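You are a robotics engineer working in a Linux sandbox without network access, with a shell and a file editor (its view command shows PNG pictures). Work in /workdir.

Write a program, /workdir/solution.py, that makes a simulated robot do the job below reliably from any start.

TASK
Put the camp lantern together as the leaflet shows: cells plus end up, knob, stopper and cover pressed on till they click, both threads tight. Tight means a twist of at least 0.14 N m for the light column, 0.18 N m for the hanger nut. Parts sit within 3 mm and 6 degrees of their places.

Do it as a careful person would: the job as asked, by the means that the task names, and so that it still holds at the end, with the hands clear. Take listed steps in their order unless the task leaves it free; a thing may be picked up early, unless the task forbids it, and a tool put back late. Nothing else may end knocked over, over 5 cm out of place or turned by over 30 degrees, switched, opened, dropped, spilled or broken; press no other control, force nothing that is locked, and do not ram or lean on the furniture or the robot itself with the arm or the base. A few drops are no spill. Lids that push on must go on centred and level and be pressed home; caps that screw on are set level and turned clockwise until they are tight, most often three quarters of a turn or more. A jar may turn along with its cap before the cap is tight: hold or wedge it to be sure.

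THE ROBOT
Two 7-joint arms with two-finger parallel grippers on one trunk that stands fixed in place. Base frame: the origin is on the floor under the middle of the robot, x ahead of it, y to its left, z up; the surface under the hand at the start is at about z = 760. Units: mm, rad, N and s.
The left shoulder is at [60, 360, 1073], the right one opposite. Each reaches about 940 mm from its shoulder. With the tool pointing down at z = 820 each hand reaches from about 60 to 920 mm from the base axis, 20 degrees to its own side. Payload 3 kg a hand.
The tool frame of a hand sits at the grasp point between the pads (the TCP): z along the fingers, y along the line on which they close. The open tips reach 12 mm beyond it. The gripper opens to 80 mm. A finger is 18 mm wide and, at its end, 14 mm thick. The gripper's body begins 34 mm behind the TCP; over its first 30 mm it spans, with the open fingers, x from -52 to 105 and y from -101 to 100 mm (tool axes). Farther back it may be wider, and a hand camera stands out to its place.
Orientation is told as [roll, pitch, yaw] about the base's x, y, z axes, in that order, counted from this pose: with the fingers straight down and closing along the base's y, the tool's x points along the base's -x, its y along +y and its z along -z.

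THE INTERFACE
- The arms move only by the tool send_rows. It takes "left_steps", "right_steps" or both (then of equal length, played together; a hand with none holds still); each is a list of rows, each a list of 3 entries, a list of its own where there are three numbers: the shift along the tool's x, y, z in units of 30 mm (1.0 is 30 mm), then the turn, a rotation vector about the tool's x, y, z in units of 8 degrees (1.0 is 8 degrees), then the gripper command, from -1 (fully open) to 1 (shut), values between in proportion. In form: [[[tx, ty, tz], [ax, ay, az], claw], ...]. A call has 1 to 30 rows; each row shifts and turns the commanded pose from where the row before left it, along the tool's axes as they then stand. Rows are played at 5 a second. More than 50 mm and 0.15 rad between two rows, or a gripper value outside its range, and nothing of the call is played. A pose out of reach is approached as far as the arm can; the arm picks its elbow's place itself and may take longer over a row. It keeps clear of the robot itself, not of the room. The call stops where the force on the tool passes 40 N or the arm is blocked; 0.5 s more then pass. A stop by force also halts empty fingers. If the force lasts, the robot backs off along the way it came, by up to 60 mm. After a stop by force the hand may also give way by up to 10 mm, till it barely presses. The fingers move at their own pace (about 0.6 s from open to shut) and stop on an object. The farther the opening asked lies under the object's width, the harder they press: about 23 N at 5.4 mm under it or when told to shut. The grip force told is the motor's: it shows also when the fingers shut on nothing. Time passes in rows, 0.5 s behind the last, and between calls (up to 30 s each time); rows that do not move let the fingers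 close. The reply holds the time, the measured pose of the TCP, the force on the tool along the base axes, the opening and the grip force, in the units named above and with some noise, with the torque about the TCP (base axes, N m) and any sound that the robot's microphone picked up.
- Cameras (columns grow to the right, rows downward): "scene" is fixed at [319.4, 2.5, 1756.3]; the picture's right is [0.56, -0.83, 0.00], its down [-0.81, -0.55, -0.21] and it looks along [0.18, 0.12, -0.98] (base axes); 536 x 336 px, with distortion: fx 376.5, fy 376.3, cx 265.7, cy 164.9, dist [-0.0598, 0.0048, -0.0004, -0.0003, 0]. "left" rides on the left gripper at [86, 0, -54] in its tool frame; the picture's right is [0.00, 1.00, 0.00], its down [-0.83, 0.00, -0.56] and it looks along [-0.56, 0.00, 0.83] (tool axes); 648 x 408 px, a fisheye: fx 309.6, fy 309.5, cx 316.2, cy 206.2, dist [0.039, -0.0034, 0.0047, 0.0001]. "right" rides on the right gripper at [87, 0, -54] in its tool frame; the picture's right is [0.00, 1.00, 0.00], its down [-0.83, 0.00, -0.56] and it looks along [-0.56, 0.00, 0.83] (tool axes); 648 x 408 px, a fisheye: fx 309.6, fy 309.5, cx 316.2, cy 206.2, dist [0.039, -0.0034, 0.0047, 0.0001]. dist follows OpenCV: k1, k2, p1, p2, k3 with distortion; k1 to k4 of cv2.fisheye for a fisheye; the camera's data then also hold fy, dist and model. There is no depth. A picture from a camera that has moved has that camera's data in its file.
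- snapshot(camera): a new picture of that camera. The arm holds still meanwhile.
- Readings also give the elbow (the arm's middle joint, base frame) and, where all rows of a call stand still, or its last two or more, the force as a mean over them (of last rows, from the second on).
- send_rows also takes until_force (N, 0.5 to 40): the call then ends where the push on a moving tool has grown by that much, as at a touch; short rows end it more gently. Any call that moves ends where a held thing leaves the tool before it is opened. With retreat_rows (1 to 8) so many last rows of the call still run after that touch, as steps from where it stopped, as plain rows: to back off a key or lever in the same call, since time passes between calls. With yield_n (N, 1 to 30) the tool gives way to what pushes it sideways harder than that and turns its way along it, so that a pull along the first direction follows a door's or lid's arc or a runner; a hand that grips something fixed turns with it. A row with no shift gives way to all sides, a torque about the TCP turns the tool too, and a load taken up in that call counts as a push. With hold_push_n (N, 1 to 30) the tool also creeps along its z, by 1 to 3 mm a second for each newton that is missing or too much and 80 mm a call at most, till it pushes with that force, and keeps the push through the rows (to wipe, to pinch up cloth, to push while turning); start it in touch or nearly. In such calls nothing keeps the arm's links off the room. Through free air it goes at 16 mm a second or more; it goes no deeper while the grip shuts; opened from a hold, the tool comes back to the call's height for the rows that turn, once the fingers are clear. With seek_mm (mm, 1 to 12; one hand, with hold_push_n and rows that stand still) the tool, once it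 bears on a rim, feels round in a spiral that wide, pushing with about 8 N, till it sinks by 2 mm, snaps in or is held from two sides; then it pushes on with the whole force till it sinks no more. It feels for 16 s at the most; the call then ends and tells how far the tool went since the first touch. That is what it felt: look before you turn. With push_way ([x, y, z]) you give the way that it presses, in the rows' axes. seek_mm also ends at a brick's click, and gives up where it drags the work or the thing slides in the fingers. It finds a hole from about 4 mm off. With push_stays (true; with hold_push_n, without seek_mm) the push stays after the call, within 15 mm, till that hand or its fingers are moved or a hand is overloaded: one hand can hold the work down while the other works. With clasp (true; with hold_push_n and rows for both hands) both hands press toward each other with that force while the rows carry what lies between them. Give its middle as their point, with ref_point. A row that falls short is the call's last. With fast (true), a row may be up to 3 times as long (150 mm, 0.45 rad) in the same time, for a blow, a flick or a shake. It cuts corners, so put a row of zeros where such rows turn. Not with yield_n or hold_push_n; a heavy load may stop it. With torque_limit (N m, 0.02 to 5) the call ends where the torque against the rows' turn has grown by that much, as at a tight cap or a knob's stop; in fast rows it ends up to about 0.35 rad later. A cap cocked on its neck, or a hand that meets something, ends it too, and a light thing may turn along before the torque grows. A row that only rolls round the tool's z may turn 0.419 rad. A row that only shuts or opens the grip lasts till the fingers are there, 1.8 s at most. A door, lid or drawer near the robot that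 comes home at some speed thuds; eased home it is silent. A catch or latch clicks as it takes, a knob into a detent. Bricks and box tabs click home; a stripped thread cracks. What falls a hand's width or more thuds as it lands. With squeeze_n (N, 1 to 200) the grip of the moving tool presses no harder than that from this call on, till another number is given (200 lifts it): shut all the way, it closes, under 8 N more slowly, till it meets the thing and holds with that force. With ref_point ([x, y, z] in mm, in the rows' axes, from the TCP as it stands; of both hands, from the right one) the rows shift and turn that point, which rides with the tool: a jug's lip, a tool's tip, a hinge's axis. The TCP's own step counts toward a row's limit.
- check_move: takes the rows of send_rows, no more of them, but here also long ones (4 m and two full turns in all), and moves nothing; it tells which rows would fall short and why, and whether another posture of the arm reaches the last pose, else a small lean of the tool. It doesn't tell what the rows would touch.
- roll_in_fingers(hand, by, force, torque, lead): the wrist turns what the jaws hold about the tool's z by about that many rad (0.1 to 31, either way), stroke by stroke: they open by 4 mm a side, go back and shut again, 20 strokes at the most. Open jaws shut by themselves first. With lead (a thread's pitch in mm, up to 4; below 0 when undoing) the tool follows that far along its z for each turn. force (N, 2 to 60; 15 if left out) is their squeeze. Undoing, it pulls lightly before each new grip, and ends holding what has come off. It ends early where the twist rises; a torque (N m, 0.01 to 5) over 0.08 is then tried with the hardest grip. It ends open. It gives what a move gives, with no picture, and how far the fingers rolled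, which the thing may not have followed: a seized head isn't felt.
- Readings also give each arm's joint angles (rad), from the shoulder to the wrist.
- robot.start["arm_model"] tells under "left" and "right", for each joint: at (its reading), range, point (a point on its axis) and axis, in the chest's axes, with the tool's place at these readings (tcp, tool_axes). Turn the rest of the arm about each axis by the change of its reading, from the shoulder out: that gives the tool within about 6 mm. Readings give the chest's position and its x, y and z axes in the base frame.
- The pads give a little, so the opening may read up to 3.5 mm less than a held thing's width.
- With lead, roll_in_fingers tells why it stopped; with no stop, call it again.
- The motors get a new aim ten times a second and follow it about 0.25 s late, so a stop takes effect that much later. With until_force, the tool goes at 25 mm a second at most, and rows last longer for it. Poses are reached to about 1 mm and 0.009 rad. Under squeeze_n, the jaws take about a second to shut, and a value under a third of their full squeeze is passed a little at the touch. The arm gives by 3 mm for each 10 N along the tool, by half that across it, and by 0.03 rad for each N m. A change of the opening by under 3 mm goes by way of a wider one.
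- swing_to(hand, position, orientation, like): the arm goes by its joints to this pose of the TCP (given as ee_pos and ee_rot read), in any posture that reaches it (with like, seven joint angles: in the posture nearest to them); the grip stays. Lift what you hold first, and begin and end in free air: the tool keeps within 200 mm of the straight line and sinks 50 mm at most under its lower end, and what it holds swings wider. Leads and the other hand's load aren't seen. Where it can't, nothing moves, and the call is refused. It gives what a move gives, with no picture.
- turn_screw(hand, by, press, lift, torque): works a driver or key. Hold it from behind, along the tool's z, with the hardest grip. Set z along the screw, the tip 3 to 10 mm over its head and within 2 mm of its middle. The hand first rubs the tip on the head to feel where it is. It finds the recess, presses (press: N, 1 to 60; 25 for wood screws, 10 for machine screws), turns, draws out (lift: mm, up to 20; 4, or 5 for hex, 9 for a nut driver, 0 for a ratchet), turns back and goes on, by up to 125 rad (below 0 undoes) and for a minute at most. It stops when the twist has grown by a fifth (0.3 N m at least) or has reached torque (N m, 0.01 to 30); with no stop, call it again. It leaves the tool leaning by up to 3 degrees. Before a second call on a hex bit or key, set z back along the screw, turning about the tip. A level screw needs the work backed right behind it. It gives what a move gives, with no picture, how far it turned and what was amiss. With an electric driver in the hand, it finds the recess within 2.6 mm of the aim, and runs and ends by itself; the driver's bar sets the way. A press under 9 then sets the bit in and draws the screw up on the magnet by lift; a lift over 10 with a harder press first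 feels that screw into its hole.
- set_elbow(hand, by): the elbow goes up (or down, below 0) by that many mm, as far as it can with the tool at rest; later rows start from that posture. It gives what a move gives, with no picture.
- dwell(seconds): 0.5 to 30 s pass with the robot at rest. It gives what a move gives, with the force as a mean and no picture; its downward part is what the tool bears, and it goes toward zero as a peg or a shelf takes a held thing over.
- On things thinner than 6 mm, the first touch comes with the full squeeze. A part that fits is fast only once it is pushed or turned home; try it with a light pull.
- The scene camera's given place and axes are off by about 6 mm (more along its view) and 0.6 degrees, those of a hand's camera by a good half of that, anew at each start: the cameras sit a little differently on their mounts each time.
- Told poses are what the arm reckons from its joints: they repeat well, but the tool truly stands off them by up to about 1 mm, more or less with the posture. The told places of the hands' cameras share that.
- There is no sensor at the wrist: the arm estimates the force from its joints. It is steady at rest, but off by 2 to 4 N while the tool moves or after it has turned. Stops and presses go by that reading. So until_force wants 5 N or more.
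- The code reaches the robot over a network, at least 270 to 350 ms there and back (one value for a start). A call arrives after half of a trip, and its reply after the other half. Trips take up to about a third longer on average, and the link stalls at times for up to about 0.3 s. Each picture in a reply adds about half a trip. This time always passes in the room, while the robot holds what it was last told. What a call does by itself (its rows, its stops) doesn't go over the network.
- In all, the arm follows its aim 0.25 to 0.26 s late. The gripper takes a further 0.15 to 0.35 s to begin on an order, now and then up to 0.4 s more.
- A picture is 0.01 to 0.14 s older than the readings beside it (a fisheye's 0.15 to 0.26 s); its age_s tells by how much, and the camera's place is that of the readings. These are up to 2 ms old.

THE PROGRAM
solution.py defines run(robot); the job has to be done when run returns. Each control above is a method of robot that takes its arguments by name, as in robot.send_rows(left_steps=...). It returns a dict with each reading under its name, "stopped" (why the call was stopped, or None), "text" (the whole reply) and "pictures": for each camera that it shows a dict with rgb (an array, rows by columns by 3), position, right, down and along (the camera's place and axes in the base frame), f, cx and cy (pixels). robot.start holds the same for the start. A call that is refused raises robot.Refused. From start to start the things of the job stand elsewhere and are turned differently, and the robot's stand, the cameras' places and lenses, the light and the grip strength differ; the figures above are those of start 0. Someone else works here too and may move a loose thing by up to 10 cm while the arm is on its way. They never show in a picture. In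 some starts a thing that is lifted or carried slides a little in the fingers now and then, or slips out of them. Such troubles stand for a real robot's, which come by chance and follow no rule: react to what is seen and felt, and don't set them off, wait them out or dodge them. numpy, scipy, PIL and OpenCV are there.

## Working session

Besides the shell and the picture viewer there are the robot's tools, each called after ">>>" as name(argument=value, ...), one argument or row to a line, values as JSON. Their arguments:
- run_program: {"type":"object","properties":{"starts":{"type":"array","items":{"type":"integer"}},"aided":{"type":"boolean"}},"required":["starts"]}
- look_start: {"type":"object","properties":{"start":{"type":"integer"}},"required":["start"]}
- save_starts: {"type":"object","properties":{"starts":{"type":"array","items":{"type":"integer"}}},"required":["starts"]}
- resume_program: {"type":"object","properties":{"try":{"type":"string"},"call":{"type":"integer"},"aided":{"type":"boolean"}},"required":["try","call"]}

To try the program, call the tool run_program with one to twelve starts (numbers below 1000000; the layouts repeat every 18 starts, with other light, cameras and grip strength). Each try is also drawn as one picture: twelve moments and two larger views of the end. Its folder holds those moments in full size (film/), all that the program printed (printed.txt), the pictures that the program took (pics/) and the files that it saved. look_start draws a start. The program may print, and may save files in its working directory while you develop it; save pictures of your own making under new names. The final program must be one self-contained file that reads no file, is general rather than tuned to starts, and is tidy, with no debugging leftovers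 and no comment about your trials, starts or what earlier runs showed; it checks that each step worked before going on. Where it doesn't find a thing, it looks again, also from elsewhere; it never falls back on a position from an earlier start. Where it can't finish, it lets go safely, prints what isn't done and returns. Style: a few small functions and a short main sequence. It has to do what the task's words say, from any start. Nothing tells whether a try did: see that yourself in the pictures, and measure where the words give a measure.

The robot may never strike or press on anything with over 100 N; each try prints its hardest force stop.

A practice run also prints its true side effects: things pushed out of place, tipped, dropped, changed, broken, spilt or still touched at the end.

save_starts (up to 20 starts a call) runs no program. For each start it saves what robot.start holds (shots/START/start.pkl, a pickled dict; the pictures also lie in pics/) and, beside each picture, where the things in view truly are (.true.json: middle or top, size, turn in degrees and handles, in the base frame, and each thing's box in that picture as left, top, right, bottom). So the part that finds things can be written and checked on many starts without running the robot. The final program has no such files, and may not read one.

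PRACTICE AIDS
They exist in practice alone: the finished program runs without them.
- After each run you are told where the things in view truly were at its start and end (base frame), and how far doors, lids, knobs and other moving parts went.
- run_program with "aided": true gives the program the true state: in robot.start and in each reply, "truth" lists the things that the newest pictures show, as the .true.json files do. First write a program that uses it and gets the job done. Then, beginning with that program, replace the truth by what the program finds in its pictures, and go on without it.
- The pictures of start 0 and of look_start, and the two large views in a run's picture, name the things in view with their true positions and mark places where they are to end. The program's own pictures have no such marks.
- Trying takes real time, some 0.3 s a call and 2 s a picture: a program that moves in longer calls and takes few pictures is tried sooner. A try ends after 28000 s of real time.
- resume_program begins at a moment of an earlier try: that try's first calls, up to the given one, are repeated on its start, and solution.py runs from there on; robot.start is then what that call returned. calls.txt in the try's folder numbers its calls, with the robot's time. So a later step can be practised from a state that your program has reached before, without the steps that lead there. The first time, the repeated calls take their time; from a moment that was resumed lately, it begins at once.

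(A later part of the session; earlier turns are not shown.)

```bash
cd /workdir; cat src/f_plan* src/g_bench*
```

```text
# ---------------------------------------------------------------- choosing the moves

# The part, the arm, the tool's pose in the part's frame, the pose that the part is to get, and how awkward it all is.
Plan = namedtuple("Plan", "part arm grip goal cost")
NO_PLAN = Plan(None, None, None, None, np.inf)
MOST_LEAN = 50


class Relief:
    """The height of everything on the bench."""

    def __init__(self, ground, parts):
        heights = np.maximum(ground, heights_of(parts))
        self.grown = {margin: grown(heights, margin) for margin in (2, 7, 18)}

    def rise(self, poses, points, margin):
        """How far points, carried by each of the poses, would have to rise to clear all within a margin."""
        points = apply(poses, points)
        return (self.grown[margin][cell_of(points)] - points[..., 2]).max(-1)

    def crowding(self, poses, opening):
        """How tight a place each of these poses is for the hand: infinite where it does not fit."""
        cost = np.where(lean_of(poses @ FINGERS_DOWN) < MOST_LEAN, 0.0, np.inf)
        for margin, room, weight in ((2, 0.4, 1e9), (7, 5, 0.2), (18, 10, 0.05)):
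            fits = cost < 1e3
            cost[fits] += weight * (self.rise(poses[fits], hand_points(opening), margin) + room).clip(0, 12)
        return np.where(cost < 1e3, cost, np.inf)


def opening_for(name):
    return KINDS[name].width + (8 if name in ("knob", "stopper") else 11)


@lru_cache(maxsize=None)
def grips_of(name, upright):
    """Poses of the tool at which it can hold a part, in the part's frame, and how awkward each is."""
    kind, options = KINDS[name], []
    tilts = (0, 10, 20, 30, 40, 48) if upright else (30, 40, 48, 60, 75, 90, 105, 120, 135, 150, 180)
    for (rank, height), tilt, side in product(enumerate(kind.grips[:1 if upright else None]), tilts, (1, -1)):
        for back in ((3.5, 7) if tilt else (0,)) if upright else (0, 5, 8, 11, 13, 15):
            grip = shift(z=height) @ turn(y=side * tilt) @ FINGERS_DOWN @ shift(z=-back)
            points = apply(grip, hand_points(opening_for(name)))
            if (side > 0 or tilt % 180) and depth_in(SHAPES[name].solids + SHAPES[name].bulk, points).max() < -1.5:
                spins = range(0, 360, 15 if upright and name != "stopper" else 90)
                cost = tilt / 8 * upright + back / 7 + rank / 4
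                options += [(turn(z=spin) @ grip, cost) for spin in spins]
                if upright:
                    break
    return tuple(map(np.array, zip(*options)))


def hover_pose(name, tool, lift):
    """From where the hand's camera sees both a held part and its place: a wide part is held aside."""
    hover = shift(z=lift) @ tool
    hover[..., :2, 3] -= 70 * unit(tool[..., :2, 0]) * (name in ("cover", "roof"))
    return hover


def choose_plan(bench, part, goals, lift, most_tilt=180, penalty=lambda tools: 0):
    """The least awkward way to take a part and bring it to one of the goals, coming from so high above."""
    relief, opening = bench.relief(but=part), opening_for(part.name)
    grips, costs = grips_of(part.name, part.upright)
    usable = (lean_of(grips @ FINGERS_DOWN) < most_tilt + 1) & (abs((part.pose @ grips)[:, 2, 1]) < 0.3)
    grips, tools = grips[usable], part.pose @ grips[usable]
    costs = costs[usable] + relief.crowding(tools, opening)
    options = [(cost + 0.6 * (arm is not bench.working), arm, grip) for arm in bench.arms
               for grip, cost in zip(grips, costs + arm.effort(tools, shift(z=70) @ tools))]
    best, unsteady = NO_PLAN, np.where(lean_of(goals) < 45, lean_of(goals) / 6, 0)
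    for cost, arm, grip in sorted(options, key=lambda option: option[0]):
        if cost >= best.cost - 0.5:
            break
        tools = goals @ grip
        total = cost + unsteady + penalty(tools) + arm.effort(tools, hover_pose(part.name, tools, lift))
        total[total < best.cost] += relief.crowding(tools[total < best.cost], opening)
        if total.min() < best.cost:
            best = Plan(part, arm, grip, goals[total.argmin()], total.min())
    return best


def lift_for(bench, step):
    """How far above its seat a part is clear of the lantern."""
    return height_of(bench.lantern.shape) + 15 - step.seat[2, 3]


def plan_fitting(bench, step):
    """The best way to take a part for a step straight to its seat."""
    lantern, mouth = bench.lantern, apply(step.seat, (step.guide + 10) * UP)

    def blindness(tools):
        """Column and globe must not hide a rod's hole from the camera."""
        eyes = apply(inv(lantern.pose) @ tools, [CAMERA])[:, 0]
        return 12 * screened(lantern.shape.solids, mouth, eyes, 6) if step.name == "rod" else 0

    seats = np.array([lantern.pose @ step.seat @ turn(z=spin) for spin in range(0, 360, KINDS[step.name].period)])
    parts = [part for part in bench.loose if part.name == step.name and (part.upright or part.name == "rod")]
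    most_tilt = 0 if step.hold == "thread" else 180
    plans = [choose_plan(bench, part, seats, lift_for(bench, step), most_tilt, blindness) for part in parts]
    return min([NO_PLAN, *plans], key=lambda plan: plan.cost)


def free_spots(bench, part, shunned):
    """A few bare places on the mat for a part, well away from other things and from the shunned points."""
    things = (np.maximum(bench.ground, heights_of(bench.parts(but=part))) > MAT + 1) | bench.racks
    radius = norm(apply(part.pose, hull_of(part.shape))[:, :2] - part.middle[:2], axis=1).max()
    places, spots = floor_plan(MAT), []
    score = distance_from(things).clip(0, 70 + radius)
    score -= sum((170 - norm(places[..., :2] - point[:2], axis=2)).clip(0) for point in shunned) / 2
    score[distance_from(things | ~bench.mat) < radius + 15] = -np.inf
    while len(spots) < 4 and np.isfinite(score.max()):
        spots.append(places.reshape(-1, 3)[score.argmax()])
        score[norm(places - spots[-1], axis=2) < 70] = -np.inf
    return spots


def plans_aside(bench, part, shunned):
    """Ways to stand a part on a free spot, and for a fallen one also ways to lay it there."""
    tips = [np.eye(4)]
    if not part.upright and height_of(part.shape) < 30:
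        tips += [turn(*lean) for lean in ((12, 0), (-12, 0), (0, 12), (0, -12))]
    groups = [[turn(z=spin) @ resting(part.shape, tip) for tip in tips for spin in range(0, 360, 45)]]
    if not part.upright:
        groups += [[pose] for pose in attitudes(part.name, part.shape, False)[::9] if lean_of(pose) < 135]
    spots = free_spots(bench, part, shunned)
    plans = [choose_plan(bench, part, np.array([shift(*spot) @ pose for spot in spots for pose in group]), 60)
             for group in groups if spots]
    return [plan for plan in plans if plan.arm]


def look_ahead(bench, step, depth):
    """The first move of the cheapest way to a step, with up to `depth` things set elsewhere before it."""
    wanted = [part for part in bench.loose if part.name == step.name]
    best = plan_fitting(bench, step)
    best = best._replace(cost=min(best.cost, 40 if any(part.upright for part in wanted) else 80))
    busy = [place_of(bench.lantern.pose @ step.seat)] + [part.middle for part in wanted]
    for part in bench.loose if depth else ():
        if min(norm((part.middle - point)[:2]) for point in busy) < 130 + part.shape.solids[0].a:
            for aside in plans_aside(bench, part, [point for point in busy if norm(point - part.middle) > 1]):
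                cost, pose = aside.cost / 2 + (7 if part.name == "rod" else 4), part.pose
                if cost < best.cost:
                    part.pose = straightened(part.shape, aside.goal)
                    cost += look_ahead(bench, step, depth - 1).cost
                    part.pose = pose
                    best = aside._replace(cost=cost) if cost < best.cost else best
    return best


def next_move(bench, step):
    """The plan for a step, or for a move that makes way for it. Of a fallen rod, the handier end is taken for the top."""
    if not any(part.name == step.name for part in bench.loose):
        raise Trouble(f"no {step.name} is in sight")
    for rod in [part for part in bench.loose if part.name == step.name == "rod" and not part.upright]:
        cost = look_ahead(bench, step, 1).cost
        rod.turn_over()
        if look_ahead(bench, step, 1).cost > cost:
            rod.turn_over()
    for depth in range(3):
        plan = look_ahead(bench, step, depth)
        if plan.cost < 9 + 15 * depth:
            break
    if not plan.arm:
        raise Trouble(f"there is no way to fit the {step.name}")
    return plan


# The arm, the tool's pose in the base's frame, the well that it hooks, how that is shifted, and how awkward it all is.
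Drag = namedtuple("Drag", "arm hook well move cost")
# Poses of the tool, seen from a well, with the edge of one open fingertip sunk into it so that it pulls toward -x.
HOOKS = [turn(z=skew) @ shift(-3.5, 0, 34.5) @ turn(y=-25) @ shift(9, aside, 12) @ turn(z=flip) @ FINGERS_DOWN
         for skew in (0, -20, 20) for aside in (-47, 47) for flip in (0, 180)]


def dragged(pose, well, move):
    """The poses of the base while one of its wells is drawn along a straight line. It swings after that like a trailer."""
    way = [pose]
    for _ in range(8):
        point = apply(way[-1], well)
        lever = point - apply(way[-1], (0, -8, 0))
        spin = np.degrees(np.cross(lever, move / 8)[2] / (lever @ lever + 62 ** 2))
        way.append(shift(*point + move / 8) @ turn(z=spin) @ shift(*-point) @ way[-1])
    return np.array(way)


def site_cost(bench, pose):
    """How awkward the work will be with the base at this pose."""
    relief = Relief(bench.ground, [Part("base", bench.lantern.shape, pose), *bench.loose])
    cost = sum(max(0, 125 - norm((part.middle - place_of(pose))[:2])) / 15 for part in bench.loose if part.name == "rod")
    for step in LEAFLET[:2]:
        grips, costs = grips_of(step.name, True)
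        tools = pose @ step.seat @ grips
        costs = costs + relief.crowding(tools, opening_for(step.name))
        cost += min(12, *((costs + arm.effort(tools)).min() for arm in bench.arms))
    top = place_of(pose) + 250 * UP
    return cost + min(30, *(3 * arm.effort(shift(*top) @ turn(z=arm.easy_heading(top)) @ FINGERS_DOWN) for arm in bench.arms))


def plan_drawing(bench):
    """A way to draw the base over bare mat to a place where the work is much easier, if there is one."""
    base, bottom = bench.lantern, hull_of(bench.lantern.shape) * [1, 1, 0]
    things = (np.maximum(bench.ground, heights_of(bench.loose)) > MAT + 1) | bench.racks
    room, relief = distance_from(things), bench.relief(but=base)
    needed = min(room[cell_of(apply(base.pose, bottom))].min() - 2, 12)
    best = Drag(None, None, None, None, site_cost(bench, base.pose) - 3)
    for well, length, course in product(np.c_[WELLS, np.zeros(4)], (50, 90, 130), range(-40, 41, 20)):
        move = apply(turn(z=course), (-length, 0, 0))
        way = dragged(base.pose, well, move)
        clear = room[cell_of(apply(way, bottom))].min(1)
        on_mat = bench.mat[cell_of(apply(way[-1], bottom))].all()
        if move @ base.pose[:3, :3] @ well < 0 or clear.min() < needed or clear[-1] < 12 or not on_mat:
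            continue
        site = site_cost(bench, way[-1]) + abs(wrap(bearing(way[-1, :2, 0]) - bearing(base.pose[:2, 0]))) / 30
        for hook, arm in product(HOOKS, bench.arms) if site < best.cost else ():
            tools = np.array([shift(*apply(pose, well)) @ turn(z=course) @ hook for pose in way])
            cost = site + (arm.effort(tools) + relief.crowding(tools, 80)).max() / 2 + abs(wrap(heading_of(hook), 180)) / 40
            if cost < best.cost:
                best = Drag(arm, inv(base.pose) @ tools[0], well, move, cost)
    return best
# ---------------------------------------------------------------- the bench

class Bench:
    """The arms, and what is known of the things before them."""

    def __init__(self, robot):
        self.sounds, self.working = [], None
        self.arms = [Arm(robot, side, self.sounds) for side in ("left", "right")]
        self.ground, self.mat, self.racks = np.full(CELLS, MAT + 110, np.float32), None, None
        self.lantern, self.loose, self.done, self.slack = None, [], 0, False
        self.surveys, self.drags, self.first_views, self.ghosts, self.grips = 0, 0, [], [], {}

    @property
    def snapped(self):
        """Whether a catch has taken, to judge by the last sound."""
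        return self.sounds[-1:] == ["snap"]

    @property
    def sprung(self):
        """Whether a catch has come open, to judge by the last sound."""
        return self.sounds[-1:] == ["pop"]

    def count_in(self, more):
        """Count one more part as put in, or one less."""
        self.done += more
        self.lantern.shape = lantern_shape(LEAFLET[:self.done])
        self.slack = more > 0 and LEAFLET[self.done - 1].hold == "thread"
        if more < 0 and LEAFLET[self.done].hold == "click":
            self.sounds.clear()

    def parts(self, but=None):
        return [part for part in (self.lantern, *self.loose) if part not in (None, but)]

    def relief(self, but=None):
        return Relief(self.ground, self.parts(but))


def rise_needed(bench, arm, poses, margin):
    """How far the hand and what it holds would have to rise from these poses to clear all within a margin."""
    points = hand_points(round(arm.width))
    if arm.part:
        points = np.vstack([points, apply(arm.held, hull_of(arm.part.shape))])
    return bench.relief(but=arm.part).rise(poses, points, margin)


def fly(bench, arm, goal):
    """Go to a pose over the top of all that is on the way."""
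    arm.unwind()
    way = np.array([arm.pose] + arm.path(arm.pose, goal, 36))
    floor = way[:, 2, 3] + rise_needed(bench, arm, way, 18) + 25
    heights = np.maximum(way[:, 2, 3], ndimage.maximum_filter1d(floor, 3))
    way[:, 2, 3] = np.minimum(np.maximum.accumulate(heights), np.maximum.accumulate(heights[::-1])[::-1])
    arm.move(way[0], *way, way[-1], goal)


def travel(bench, arm, goal):
    """Go to a pose, with the other arm out of the way."""
    for other in bench.arms:
        if other is not arm and norm(place_of(other.pose) - place_of(other.rest)) > 20:
            fly(bench, other, other.rest)
    bench.working = arm
    fly(bench, arm, goal)


def peek(bench, arm, point, headings, pitch=0, distance=190, subject=None):
    """Look at a point from one of the headings, as nearly as reach and room allow."""
    options = list(product(enumerate(headings), (0, -12, -24, -36, 15)))
    poses = np.array([sight(point, heading, pitch + more, distance) for (_, heading), more in options])
    lifts = (bench.relief().rise(poses, hand_points(80), 18) + 25).clip(0)
    poses[:, 2, 3] += lifts
    costs = arm.effort(poses) / 2 + lifts / 80 + [rank / 4 + abs(more) / 30 for (rank, _), more in options]
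    for k, eye in enumerate(apply(poses, [CAMERA])[:, 0]) if subject else ():
        corners = apply(subject.pose, hull_of(subject.shape))[::3]
        costs[k] += 3 * np.any([screened(solids, apply(inv(pose), eye), apply(inv(pose), corners))
                                for solids, pose in screens_of(bench.parts(but=subject))], 0).mean()
    if not np.isfinite(costs.min()):
        return []
    arm.claw = -1.0
    travel(bench, arm, poses[costs.argmin()])
    return [arm.look()]


def calibrate(bench, arm, part, views):
    """Find how the camera sits on its mount, from views all round a large part."""
    point, close = apply(part.pose, part.shape.solids[0].z1 * UP), []
    for heading, pitch in ((100, 0), (35, 25), (-30, -5), (-100, 15)):
        heading = arm.easy_heading(point) + heading * arm.sign
        close += peek(bench, arm, point, (heading, heading - 20, heading + 20), pitch, 200)
    if len(close) < 3 or fit_mount(part.shape, part.pose, close + views).support < 0.6:
        arm.mount[:] = np.eye(4)
        raise Trouble(f"the {arm.side} camera could not be calibrated on the {part.name}")
    arm.calibrated = True


def take_stock(bench, views, names):
    """Find the lantern and the loose parts of these kinds. True if none is missing."""
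    scan, parts, complete = Scan(views, bench.first_views), [], True
    for name in names:
        count = sum(step.name == name for step in LEAFLET[bench.done:]) + (name == "base")
        shape = lantern_shape(LEAFLET[:bench.done]) if name == "base" else SHAPES[name]
        last_seen = [part.pose for part in bench.parts() if part.name == name and part not in bench.ghosts]
        found = scan.find(name, shape, count, parts, "rod" in names and name != "base", last_seen) if count else []
        found.sort(key=lambda entry: 0.1 * sum(ghost.name == name and norm(ghost.middle - entry[1].middle) < 10
                                               for ghost in bench.ghosts) - entry[0])
        parts += [part for _, part in found[:count]]
        complete &= len(found) >= count
    for part in parts:
        part.pose = straightened(part.shape, part.pose)
        part.bed(scan.mat)
    bench.lantern = next((part for part in parts if part.name == "base"), None)
    bench.loose = [part for part in parts if part is not bench.lantern]
    bench.mat = scan.mat
    if "rod" in names:
        slim = [part for part in parts if part.name in ("cell", "rod")]
        bench.racks = grown(heights_of(slim), 12) > 0 if bench.racks is None else bench.racks
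        bench.ground = scan.ground(parts)
    return complete


def sweep(bench, arm):
    """Views of an arm's half of the bench, each time from other places."""
    x, y, heading = ((0, 0, 0), (70, 40, 25), (-60, 70, -25), (40, -50, 0))[bench.surveys % 4]
    spots = [(690, 300), (690, 60), (460, 60), (460, 300)]
    return [view for ahead, aside in spots
            for view in peek(bench, arm, (ahead + x, 30 + arm.sign * (aside + y), MAT), (heading * arm.sign, 0), 12, 340)]


def survey(bench):
    """Look over the whole bench and find everything; look again from elsewhere while something is missing."""
    views = []
    for _ in range(3):
        for arm in sorted(bench.arms, key=lambda arm: arm is not bench.working):
            views += sweep(bench, arm)
        bench.surveys += 1
        if not all(arm.calibrated for arm in bench.arms):
            take_stock(bench, views, ("cover", "base", "roof"))
            for arm in bench.arms[::-1]:
                if not arm.calibrated and bench.parts():
                    part = min(bench.parts(), key=lambda part: norm(part.middle - [520, 300 * arm.sign, MAT]) + 400 * (part is bench.lantern))
                    calibrate(bench, arm, part, [view for view in views if view.mount is arm.mount])
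        if take_stock(bench, views, KINDS):
            break
    if not bench.lantern:
        raise Trouble("the lantern's base is not in sight")
    bench.first_views = bench.first_views or views


def best_attitude(bench, part, views, screens):
    """From afar the stopper looks much the same whichever side is up: try all sides on the close views."""
    shape, spot = part.shape, shift(*part.middle[:2], MAT if bench.mat[cell_of(part.middle)] else TABLE)
    poses = [search(shape, spot @ pose, views, spot, grid(7.5, 7.5, 0, 0, 0, 0, pitch=1.5), screens)
             for upright in (True, False) for pose in attitudes(part.name, shape, upright)]
    poses.sort(key=lambda pose: -evidence(shape, pose, views, screens))
    poses = [locate(Part(part.name, shape, pose), views, screens, 3) for pose in [part.pose] + poses[:6]]
    return max(poses, key=lambda pose: evidence(shape, pose, views, screens))


def is_reversed(cell, views, screens):
    """Whether the views show a cell's ends the other way round than its pose. Only the minus end is purple."""
    vote = 0
    for view, (z, side) in product(views, ((0, -1), (height_of(cell.shape), 1))):
        ring = apply(cell.pose, outline(disc(3.5, z), 2.0)[0] + z * UP)
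        facing = side * cell.pose[:3, 2] @ unit(place_of(view.pose) - ring.mean(0))
        if facing > 0.3 and view.shows(ring, screens).all():
            red, green, blue = np.log(sample(view.rgb, view.project(ring)[None])[0] + 8).T
            vote += side * facing * np.sign(np.median((red + blue) / 2 - green) - 0.12)
    return vote > 0


def measure(bench, part, views):
    """Fit a loose part to close views of it."""
    shape, screens = part.shape, screens_of(bench.parts(but=part))
    pose = best_attitude(bench, part, views, screens) if part.name == "stopper" else locate(part, views, screens, 7.5)
    pose = straightened(shape, pose)
    spread = [3, 3, 3, 1, 1, 3] if lean_of(pose) > 0.5 else [3, 3, 0.25, 0.02, 0.02, 3]
    pose = refine(shape, pose, views, shift(*apply(pose, height_of(shape) / 2 * UP)), spread, screens).pose
    if evidence(shape, pose, views, screens) < 0.15:
        bench.ghosts.append(part)
        raise Trouble(f"the {part.name} is not where it was seen")
    period = KINDS[part.name].period
    spin = step_of(inv(part.pose) @ pose)[5]
    part.pose = pose @ turn(z=(wrap(spin, period) if period > 15 else 0) - spin)
    if part.name == "cell" and is_reversed(part, views, screens):
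        part.turn_over()
    part.bed(bench.mat)


def track(bench, views):
    """Fit the lantern to close views of it. It may have been pushed or turned a little."""
    lantern, fits = bench.lantern, []
    screens = screens_of(part for part in bench.loose if part is not bench.working.part)
    for spin in (0, -8, 8, -16, 16, -24, -32, -40, -48, -56):
        pose = lantern.pose @ turn(z=spin)
        fits.append(refit(lantern.shape, pose, views, pose, [3, 3, 1, 0.02, 0.02, 3], screens, grid(7.5, 7.5, 3, 0, 0, 4.5, pitch=1.5)))
        if fits[-1].support > 0.6:
            break
    best = max(fits, key=lambda fit: fit.support)
    if best.support < 0.45:
        raise Trouble("the lantern is not where it was seen")
    lantern.pose = best.pose


def check_hold(bench, arm, view):
    """Measure how the held part sits in the fingers. It may have slid or swung."""
    part, pose = arm.part, arm.pose @ arm.held
    axes, across = arm.pose.copy(), arm.pose[:3, 1]
    axes[:3, 2] = unit(pose[:3, 2] - across * (across @ pose[:3, 2]))
    axes[:3, 0] = np.cross(across, axes[:3, 2])
    swing = np.ptp(hull_of(part.shape), axis=0).max() / 45
    spin = 3 if part.name in ("cover", "roof") else 0.5
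    fit = refit(part.shape, pose, [view], axes, [0.35, 0.3, 1, 0.3, swing, spin], screens_of(bench.parts(but=part)),
                grid(0, 0, 9, 0, 0, spin), grid(0, 0, 9, 0, 9, spin), grid(4, 0, 9, 0, 9, spin))
    arm.held = inv(arm.pose) @ fit.pose
    view.screens.append((part.shape.solids, fit.pose))
```

```bash
cd /workdir; cat src/h_work* src/i_main*; cat wrap.py
```

```text
# ---------------------------------------------------------------- the work

THREAD_TRAVEL, STROKE = 4.2, 285
# How high a threaded part is held, the twist that counts as tight (N m), and a grip (N) that slips at well over that.
THREADS = {"column": (69, 0.14, 24), "nut": (19, 0.18, 27)}
# Where to aim in turn, along and across the camera's line of sight, while a part does not find its guide.
AIMS = ((0, 0), (1, 0), (-1, 0), (0, 1), (0, -1), (2, 0), (-2, 0), (1.2, 1.2), (-1.2, -1.2), (1.2, -1.2), (-1.2, 1.2))
# The parts by which the lantern can be pressed together.
PRESSERS = ("knob", "stopper", "cover", "globe", "roof")


def take(bench, plan):
    """Look at a part from two sides, grip it and lift it. False if the look shows that the plan must change."""
    arm, part, opening = plan.arm, plan.part, opening_for(plan.part.name)
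    tool = part.pose @ plan.grip
    side = -np.sign(arm.roll(tool) or 1)
    views = peek(bench, arm, part.middle, heading_of(tool) + side * np.array([65, -65, 95, -95, 40, -40]), subject=part)
    if not part.upright:
        views += peek(bench, arm, part.middle, bearing(part.pose[:2, 2]) + np.array([0, 180, 25, 205, -25, 155]), -20, subject=part)
    height = max(bench.relief().rise(tool, hand_points(width), 18) for width in (80, 10)) + 20
    travel(bench, arm, shift(z=height) @ tool)
    measure(bench, part, views + [arm.look()])
    tool, turned = part.pose @ plan.grip, norm(step_of(inv(tool) @ part.pose @ plan.grip)[3:])
    if turned > 20 or not np.isfinite(bench.relief(but=part).crowding(tool[None], opening)[0] + arm.effort(tool)):
        return False
    arm.claw = 1 - opening / 40
    arm.move(shift(z=height - 8) @ tool)
    arm.move(shift(z=height - 12) @ tool)
    if not arm.feel(tool, 9) and arm.pose[2, 3] > tool[2, 3] + 3:
        arm.failed.append(tool)
        raise Trouble(f"the hand met something on its way to the {part.name}")
    arm.shut()
    if not arm.holds(part):
        bench.ghosts.append(part)
        raise Trouble(f"the fingers found no {part.name}")
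    arm.part = part
    arm.held = nudge(step_of(inv(arm.pose) @ tool) * [1, 0, 1, 0, 1, 0]) @ inv(plan.grip)
    arm.rise(24, stride=8)
    return True


def offset(arm, seat):
    """Where the held part is, seen from its seat."""
    return place_of(inv(seat) @ arm.pose @ arm.held)


def line_up(arm, seat, height):
    """Bring the held part to rest just so high over its seat."""
    for more in (2, 1, 0.5, 0):
        arm.move(seat @ shift(z=height + more) @ inv(arm.held), stride=10, settle=3)
        if norm(offset(arm, seat)[:2]) < 0.3:
            break


def enter(bench, arm, step, sight_in):
    """Lower the held part into its guide. If it lands on the rim, look again and aim a little aside.
    Only a short part can feel round for the way in: a long one would swing in the fingers."""
    depth = {"click": 0.5, "weight": -1.2, "thread": THREAD_TRAVEL + 0.2}[step.hold]
    short = norm(place_of(arm.held)) < 35

    def is_in():
        return offset(arm, seat)[2] < max(depth, 0) + 1.8 or step.hold == "click" and bench.snapped

    for aim in AIMS[:3 if short else None]:
        seat = shift(*apply(turn(z=heading_of(arm.pose)), (*aim, 0))) @ sight_in()
        line_up(arm, seat, step.guide + 1.5)
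        for force in (5, 8):
            arm.feel(seat @ shift(z=depth) @ inv(arm.held), force, stride=4)
            if is_in():
                return
        if short:
            arm.stand(2, hold_push_n=6, seek_mm=4, push_way=(-arm.pose[2, :3]).tolist())
            if is_in():
                return
        arm.rise(step.guide + 5 - offset(arm, seat)[2], stride=8)
    arm.failed.append(seat @ inv(arm.held))
    raise Trouble(f"the {arm.part.name} does not go in")


def click(bench, arm):
    """Press till the catch is heard, if need be once more from higher up, then ease off to a light push."""
    for count in range(14):
        if bench.snapped or (arm.push > 18 and count > 6):
            break
        arm.rise(9 if arm.push > 18 else -1.5, stride=5)
    arm.rise(0.3 * (arm.push - 3))
    return bench.snapped


def let_go(bench, arm, name):
    """Open the fingers, rise clear and look back."""
    arm.part = None
    arm.open(opening_for(name))
    clear = bench.relief().rise(arm.pose, hand_points(80), 18) + 30
    arm.move(shift(z=15) @ arm.pose, stride=8)
    arm.rise(max(clear, 70) - 15)
    arm.open(80)
    return arm.look()


def inspect(bench, arm, view):
    """How high over its seat the newest part is. If it is not there, it no longer counts as put in."""
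    step, lantern, views = LEAFLET[bench.done - 1], bench.lantern, [view]
    shape, heights = SHAPES[step.name], np.outer(np.arange(-2, step.guide + 3, 0.5), [0, 0, 1, 0, 0, 0])
    for _ in range(2):
        track(bench, views)
        seat = lantern.pose @ step.seat
        screens = [(lantern_shape(LEAFLET[:bench.done - 1]).solids, lantern.pose), *screens_of(bench.loose)]
        pose = refit(shape, seat, views, seat, [0.5, 0.5, 2, 0.5, 0.5, 1], screens, heights).pose
        if evidence(shape, pose, views, screens) > 0.1:
            return (inv(seat) @ pose)[2, 3]
        views += peek(bench, arm, place_of(seat), heading_of(arm.pose) + np.array([60, -60, 100, -100]))
    bench.count_in(-1)
    raise Trouble(f"the {step.name} is not in its place")


def fit(bench, plan, step):
    """Bring the held part to its seat, press it home if it clicks, let go and check it."""
    arm, part, lantern = plan.arm, plan.part, bench.lantern
    place, lift, views = inv(lantern.pose) @ plan.goal, lift_for(bench, step), []

    def sight_in():
        views.append(arm.look())
        check_hold(bench, arm, views[-1])
        track(bench, views[-2:])
        return lantern.pose @ place

    hover = hover_pose(part.name, plan.goal @ inv(arm.held), lift)
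    extra = max(0, rise_needed(bench, arm, hover, 7) + 12)
    lift += extra
    travel(bench, arm, shift(z=extra) @ hover)
    seat = sight_in()
    arm.move(seat @ shift(z=lift) @ inv(arm.held), stride=25)
    arm.feel(seat @ shift(z=step.guide + 5) @ inv(arm.held), 9)
    if step.hold == "click":
        bench.sounds.clear()
    enter(bench, arm, step, sight_in)
    if step.hold == "click" and not click(bench, arm):
        bench.sounds.clear()
        raise Trouble(f"the {part.name} does not click")
    if step.name in PRESSERS and bench.sprung:
        click(bench, arm)
    bench.loose.remove(part)
    bench.count_in(1)
    bench.grips[step.name] = arm, place @ plan.grip
    height = inspect(bench, arm, let_go(bench, arm, step.name))
    if height > 2.5 + THREAD_TRAVEL * bench.slack:
        print(f"The {part.name} is not home yet.")
        part.pose = lantern.pose @ place @ shift(z=height)
        bench.loose.append(part)
        bench.count_in(-1)


def revisit(bench, arm, name, grip):
    """Look at the lantern and bring the open fingers round one of its parts. `grip` is in the lantern's frame."""
    arm.claw = -1.0
    travel(bench, arm, shift(z=50) @ bench.lantern.pose @ grip)
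    track(bench, [arm.look()])
    arm.open(opening_for(name))
    arm.held = inv(grip)
    if not arm.feel(shift(z=4) @ bench.lantern.pose @ grip, 9) and offset(arm, bench.lantern.pose)[2] > 7:
        raise Trouble(f"the hand met something on its way to the {name}")
    line_up(arm, bench.lantern.pose, -1)


def press_home(bench):
    """Press a catch that has sprung open till it clicks again."""
    name = [step.name for step in LEAFLET[:bench.done] if step.name in PRESSERS][-1]
    arm, grip = bench.grips[name]
    revisit(bench, arm, name, grip)
    arm.shut(5)
    arm.shut()
    clicked = click(bench, arm)
    track(bench, [let_go(bench, arm, name)])
    if not clicked:
        raise Trouble(f"the catch under the {name} does not click")


def mean_twist(arm):
    """The mean twist on the wrist toward the end of a slow clockwise turn."""
    arm.spin(35, pace=4)
    return np.mean([(arm.spin(2.5), arm.twist)[1] for _ in range(12)])


def screw(bench):
    """Run the newest part down its thread with a grip so light that it slips at the end, then twist it tight, slowly.
    The wrist's own drag is measured over the same turn with open fingers."""
    step = LEAFLET[bench.done - 1]
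    (height, needed, force), (arm, grip) = THREADS[step.name], bench.grips[step.name]
    revisit(bench, arm, step.name, step.seat @ shift(z=height) @ turn(z=heading_of(grip)) @ FINGERS_DOWN)

    def reach_back(wrist):
        arm.open(opening_for(step.name))
        arm.spin(arm.wrist - wrist)

    for strokes in (4, 0, 3):
        for _ in range(strokes):
            reach_back(145)
            arm.shut(4.5)
            arm.spin(STROKE)
        reach_back(95)
        idle = mean_twist(arm)
        reach_back(95)
        arm.shut(4.5)
        arm.shut(force)
        arm.rise(-1.2)
        if tight := mean_twist(arm) - idle > 0.75 * needed:
            break
    if inspect(bench, arm, let_go(bench, arm, step.name)) > 2.5 + 3 * bench.sprung or not tight:
        raise Trouble(f"the {step.name} is not tight")
    bench.slack = False


def set_down(bench, arm, goal):
    """Set the held part down at a pose on the bench."""
    part = arm.part
    travel(bench, arm, shift(z=45) @ goal @ inv(arm.held))
    check_hold(bench, arm, arm.look())
    arm.move(shift(z=20) @ goal @ inv(arm.held), stride=15)
    arm.feel(shift(z=-4) @ goal @ inv(arm.held), 5, stride=3)
    part.pose = straightened(part.shape, arm.pose @ arm.held)
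    return let_go(bench, arm, part.name)


def draw_base(bench, drag):
    """Set a fingertip into a well of the base and draw that to a better place."""
    arm, base = drag.arm, bench.lantern
    bench.drags += 1
    views = peek(bench, arm, base.middle, arm.easy_heading(base.middle) + np.array([0, 30, -30]), -12, 220)
    travel(bench, arm, shift(z=70) @ base.pose @ drag.hook)
    views.append(arm.look())
    base.pose = locate(base, views, screens_of(bench.loose), 7.5)
    track(bench, views)
    arm.held = inv(drag.hook)
    arm.move(shift(z=14) @ base.pose @ drag.hook, stride=25)
    line_up(arm, base.pose, 7)
    arm.feel(shift(z=-3) @ base.pose @ drag.hook, 5, stride=2)
    start = shift(z=0.7) @ arm.pose
    if offset(arm, base.pose)[2] < 2:
        arm.feel(shift(*drag.move) @ start, 18)
    base.pose = dragged(base.pose, drag.well, place_of(arm.pose - start) * [1, 1, 0])[-1]
    arm.rise(80)
    track(bench, [arm.look()])


# ---------------------------------------------------------------- the job

def left_to_do(bench):
    return ([f"tighten the {LEAFLET[bench.done - 1].name}"] * bench.slack + ["press the catch home"] * bench.sprung
            + [f"put in the {step.name}" for step in LEAFLET[bench.done:]])


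def advance(bench):
    """Make one move toward the finished lantern. Round the bare column, the cover is pressed home with the globe."""
    if bench.slack:
        return screw(bench)
    if bench.sprung and LEAFLET[bench.done - 1].name != "column":
        return press_home(bench)
    if bench.done == 0 and bench.drags < 4 and (drag := plan_drawing(bench)).arm:
        return draw_base(bench, drag)
    step = LEAFLET[bench.done]
    plan = next_move(bench, step)
    if not take(bench, plan):
        return
    if norm(place_of(plan.goal - bench.lantern.pose @ step.seat)) < 1:
        fit(bench, plan, step)
    else:
        measure(bench, plan.part, [set_down(bench, plan.arm, plan.goal)])


def put_away(bench, arm):
    """Set the held part down where it came from, or else on a free spot."""
    part = arm.part
    spots = free_spots(bench, part, [place_of(bench.lantern.pose)])
    goals = np.array([part.pose] + [shift(*spot) @ turn(z=spin) for spot in spots for spin in range(0, 360, 45)])
    tools = goals @ inv(arm.held)
    costs = arm.effort(tools) + bench.relief(but=part).crowding(tools, opening_for(part.name))
    costs[0] = 50 if bench.racks[cell_of(part.middle)] or part.pose[2, 3] > MAT + 20 else 0
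    set_down(bench, arm, goals[costs.argmin()])


def back_off(bench):
    """Put away what a hand holds, and lift both hands clear."""
    for arm in bench.arms:
        with suppress(Trouble):
            if arm.part:
                put_away(bench, arm)
        with suppress(Trouble):
            if arm.part:
                arm.feel(shift(z=-300) @ arm.pose, 6)
            arm.part = None
            arm.open(arm.width + 8)
            fly(bench, arm, arm.rest)


def work(bench):
    """Go on till all is done. After any trouble, clear the hands and look everything over anew."""
    troubles, known = [], False
    for _ in range(4 * len(LEAFLET)):
        try:
            if not known:
                survey(bench)
                known = True
            advance(bench)
        except Trouble as trouble:
            print(f"Trouble: {trouble}.")
            troubles, known = troubles + [(bench.done, str(trouble))], False
            back_off(bench)
            if len(troubles) > 11 or troubles.count(troubles[-1]) > 3:
                return
        if not left_to_do(bench):
            return


def run(robot):
    bench = Bench(robot)
    work(bench)
    back_off(bench)
    print("Not done: " + ", ".join(left_to_do(bench)) if left_to_do(bench) else "The lantern is put together.")
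"""dev wrapper: logs what lantern.py does"""
import sys,time,pickle,os,functools,copy; sys.path.insert(0,'/workdir')
import numpy as np
import lantern as L
from lantern import *
np.set_printoptions(suppress=True,precision=1,linewidth=200)
NAMES={'lantern base':'base','purple cell':'cell','frosted globe':'globe','guard rod':'rod','lantern roof':'roof','dimmer knob':'knob','port stopper':'stopper','battery cover':'cover','light column':'column','hanger nut':'nut'}
S=dict(t=0,n=0,truth=[],dump=0,text='')
def pp(T): return f'{np.round(T[:3,3],1)} y{bearing(T[:2,0]):.1f} l{lean_of(T):.1f}'
def note(*a):
    with open('log.txt','a') as f: print(*a,file=f)
def log(*a): note(f'[{S["n"]} {S["t"]:.0f}s]',*a)
class Enough(Exception): pass
def said(*a):
    print(f'[{S["n"]} {S["t"]:.0f}s]',*a,flush=True);log(*a)
    S['troubles']=S.get('troubles',0)+str(a[0]).startswith('Trouble')
    if S['troubles']>=S.get('most',4): raise Enough
L.print=said
class Spy:
    def __init__(s,r): s.r=r;s.start=r.start;s.Refused=r.Refused
    def __getattr__(s,k):
        def call(**kw):
            x=getattr(s.r,k)(**kw);S['n']+=1;S['t']=x.get('time',S['t'])
            if k=='snapshot': S['truth']=x.get('truth',[])
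            else: S['text']=x['text'];S['last']=x
            if x.get('heard'): log('   HEARD',x['heard'])
            if x.get('stopped') and 'until_force' not in kw: log('   STOPPED',x['stopped'])
            if 'out of reach' in x['text']: log('   OUT OF REACH')
            return x
        return call
def true_of(part):
    c=[t for t in S['truth'] if NAMES.get(t['name'])==part.name]
    if not c: return ''
    m=apply(part.pose,[0,-16,19]) if part.name=='base' else apply(part.pose,[0,0,17]) if part.name=='nut' else part.middle
    t=min(c,key=lambda t:norm(t['centre']-m));return f'| err {m-t["centre"]} yaw {t["yaw"]} tilt {t["tilt"]}'
def dump(tag,*things):
    S['dump']+=1;pickle.dump(things,open(f'd{S["n"]:04d}_{tag}.pkl','wb'))
def _get(v): d=dict(v.__dict__);d['rgb']=v.rgb.astype(np.uint8);return d
def _set(v,d): v.__dict__.update(d);v.rgb=v.rgb.astype(np.float32)
View.__getstate__=_get;View.__setstate__=_set
def _aget(a): d=dict(a.__dict__);d['robot']=None;return d
Arm.__getstate__=_aget
def _bget(b):
    d=dict(b.__dict__);d['first_views']=[];d['ground']=(d['ground']-700).clip(0,255).astype(np.uint8);return d
def _bset(b,d): b.__dict__.update(d);b.ground=b.ground.astype(np.float32)+700
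Bench.__getstate__=_bget;Bench.__setstate__=_bset
def hook(name,before=None,after=None):
    f=getattr(L,name)
    @functools.wraps(f)
    def g(*a,**k):
        t0=time.process_time();x=before(*a,**k) if before else None
        r=f(*a,**k)
        if after: after(r,x,time.process_time()-t0,*a,**k)
        return r
    setattr(L,name,g)
last={}
hook('evidence',after=lambda r,x,t,*a,**k:last.update(ev=r))
hook('refit',after=lambda r,x,t,*a,**k:last.update(fit=r))
hook('fit_mount',after=lambda r,x,t,sh,p,vs:log('mount',step_of(vs[0].mount).round(2).tolist(),'support %.2f'%r.support,len(vs)))
def stock(r,x,t,b,vs,names):
    log('stock',r,'%.0fs cpu'%t)
    if 'rod' in names:
        dump('stock',b,vs)
        for p in b.parts(): note('      ',p.name,pp(p.pose),'%.2f'%getattr(p,'rated',0))
hook('take_stock',after=stock)
import fcntl,ctypes
_stock=L.take_stock
def gated(*a):
    while True:
        for k in (0,1):
            with open(f'/tmp/gate{k}','w') as f:
                try: fcntl.flock(f,fcntl.LOCK_EX|fcntl.LOCK_NB)
                except OSError: continue
                try: return _stock(*a)
                finally: ctypes.CDLL(None).malloc_trim(0)
        os.system('sleep 1')
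L.take_stock=gated
_find=Scan.find
def find(s,*a):
    r=_find(s,*a)
    for q,p in r: p.rated=q
    return r
Scan.find=find
hook('plan_drawing',after=lambda r,x,t,b:log('drawing',r.arm and (r.arm.side,r.well,r.move,pp(dragged(b.lantern.pose,r.well,r.move)[-1])),'%.1f'%r.cost))
def nm(r,x,t,b,step):
    log(f'=== step {b.done} {step.name}: {r.part.name} {pp(r.part.pose)} {r.arm.side} tilt {lean_of(r.grip@FINGERS_DOWN):.0f} -> {pp(r.goal)} cost {r.cost:.1f} ({t:.0f}s)');dump('plan',b)
hook('next_move',after=nm)
def mb(b,p,vs): dump('measure_'+p.name,b,p,vs);return p.pose.copy()
hook('measure',mb,lambda r,x,t,b,p,vs:log('  measure',p.name,pp(p.pose),'moved',step_of(inv(x)@p.pose),'ev %.2f'%last['ev'],true_of(p)))
def tb(b,vs): dump('track',b,vs);return b.lantern.pose.copy()
hook('track',tb,lambda r,x,t,b,vs:log('  track',pp(b.lantern.pose),'moved',step_of(inv(x)@b.lantern.pose),'sup %.2f'%last['fit'].support,true_of(b.lantern)))
def hb(b,a,v): dump('hold_'+a.part.name,b,a,v);return a.held.copy()
def ha(r,x,t,b,a,v):
    q=Part(a.part.name,a.part.shape,a.pose@a.held)
    log('  hold',a.part.name,'tip moved',(a.held-x)[:3,3],'turn',step_of(a.held@inv(x))[3:],'sup %.2f'%last['fit'].support,'w',a.width,true_of(q))
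hook('check_hold',hb,ha)
hook('line_up',after=lambda r,x,t,a,seat,h:log('  lined',offset(a,seat)))
_feel=Arm.feel
def feel(a,goal,force,stride=5.0):
    r=_feel(a,goal,force,stride);log('  feel',force,'free' if r else 'TOUCH','short',(a.pose-goal)[:3,3],'F',np.array(S['last'][a.side+'_ft_force']));return r
Arm.feel=feel
hook('click',after=lambda r,x,t,b,a,*k:log('  click',r,'push',a.push))
hook('mean_twist',after=lambda r,x,t,a:log('  twist %.3f'%r,'wrist %.0f'%a.wrist,'N',S['last'][a.side+'_finger_force'],'push',a.push))
def ib(b,a,v): dump('inspect',b,a,v);return LEAFLET[b.done-1]
def ia(r,step,t,b,a,v):
    q=Part(step.name,SHAPES[step.name],b.lantern.pose@step.seat@shift(z=r))
    log('  inspect',step.name,'height %.1f'%r,'ev %.2f'%last['ev'],'sup %.2f'%last['fit'].support,true_of(q))
hook('inspect',ib,ia)
def sb(b): log('=== screw');dump('screw',b)
hook('screw',sb)
def pb(b): log('=== press_home');dump('press',b)
hook('press_home',pb)
def run(robot):
    try: L.run(Spy(robot))
    except Enough: print('given up')
    log('end','cpu %.0f'%time.process_time())
```

```bash
cd /workdir; ls runs | tail -40 | tr '\n' ' '; echo; for f in runs/05[0-3]*/log.txt; do echo "## $f"; grep -n -B2 "left the fingers" $f | cut -c1-170; done | head -90
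```

```text
034_start25 034_start33 034_start34 035_start38 035_start39 035_start43 035_start53 036_start53 037_start39 038_start53 039_start53 040_start53 041_start53 042_start53 043_start53 044_start43 045_start38 046_start38 047_start41 047_start42 047_start48 047_start56 048_start53 049_start53 050_start41 050_start48 051_start53 052_start54 052_start55 052_start57 052_start58 052_start59 052_start61 052_start62 052_start63 052_start64 052_start65 052_start66 052_start74 053_start54 
## runs/052_start54/log.txt
69-[170 338s]   measure cell [550.9 357.9 765.7] y0.0 l0.0 moved [-0.5  0.7 -0.3 -0.  -0.   0. ] ev 0.22 | err [-1.1  0.9 -0.8] yaw 157.0 tilt 0
70-[173 343s]   feel 9 free short [-0.1  0.1 -0.3] F [-0.3  0.5  0.6]
71:[175 347s] Trouble: the cell has left the fingers.
--
138-[324 621s]   measure column [ 352.9 -192.5  765.9] y2.9 l0.0 moved [-0.8 -0.  -0.1 -0.   0.  -0. ] ev 0.25 | err [-0.1  1.5 -0.3] yaw -172.0 tilt 0
139-[327 627s]   feel 9 free short [ 0.  -0.7 -0.3] F [-2.3  1.7  1.4]
140:[329 630s] Trouble: the column has left the fingers.
## runs/052_start55/log.txt
137-[356 647s]    HEARD thud
138-[356 647s]    STOPPED stopped in row 13 (left hand): the held thing left the tool; the commanded pose is now the measured one
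139:[356 647s] Trouble: the globe has left the fingers.
## runs/052_start57/log.txt
## runs/052_start58/log.txt
## runs/052_start59/log.txt
## runs/052_start61/log.txt
## runs/052_start62/log.txt
## runs/052_start63/log.txt
## runs/052_start64/log.txt
## runs/052_start65/log.txt
## runs/052_start66/log.txt
## runs/052_start74/log.txt
157-[449 787s]   feel 9 free short [ 0.4  0.4 -0. ] F [ 0.  -0.1 -0.1]
158-[452 794s]    STOPPED stopped in row 13 (right hand): the held thing left the tool; the commanded pose is now the measured one
159:[452 794s] Trouble: the globe has left the fingers.
--
199-[556 997s]    HEARD thud
200-[556 997s]    STOPPED stopped in row 16 (right hand): the held thing left the tool; the commanded pose is now the measured one
201:[556 997s] Trouble: the rod has left the fingers.
--
251-[714 1354s]   feel 9 free short [-0.5  0.5  0.3] F [ 0.  -2.2  0.3]
252-[717 1359s]    STOPPED stopped in row 2 (right hand): the held thing left the tool; the commanded pose is now the measured one
253:[717 1359s] Trouble: the roof has left the fingers.
## runs/053_start54/log.txt
```

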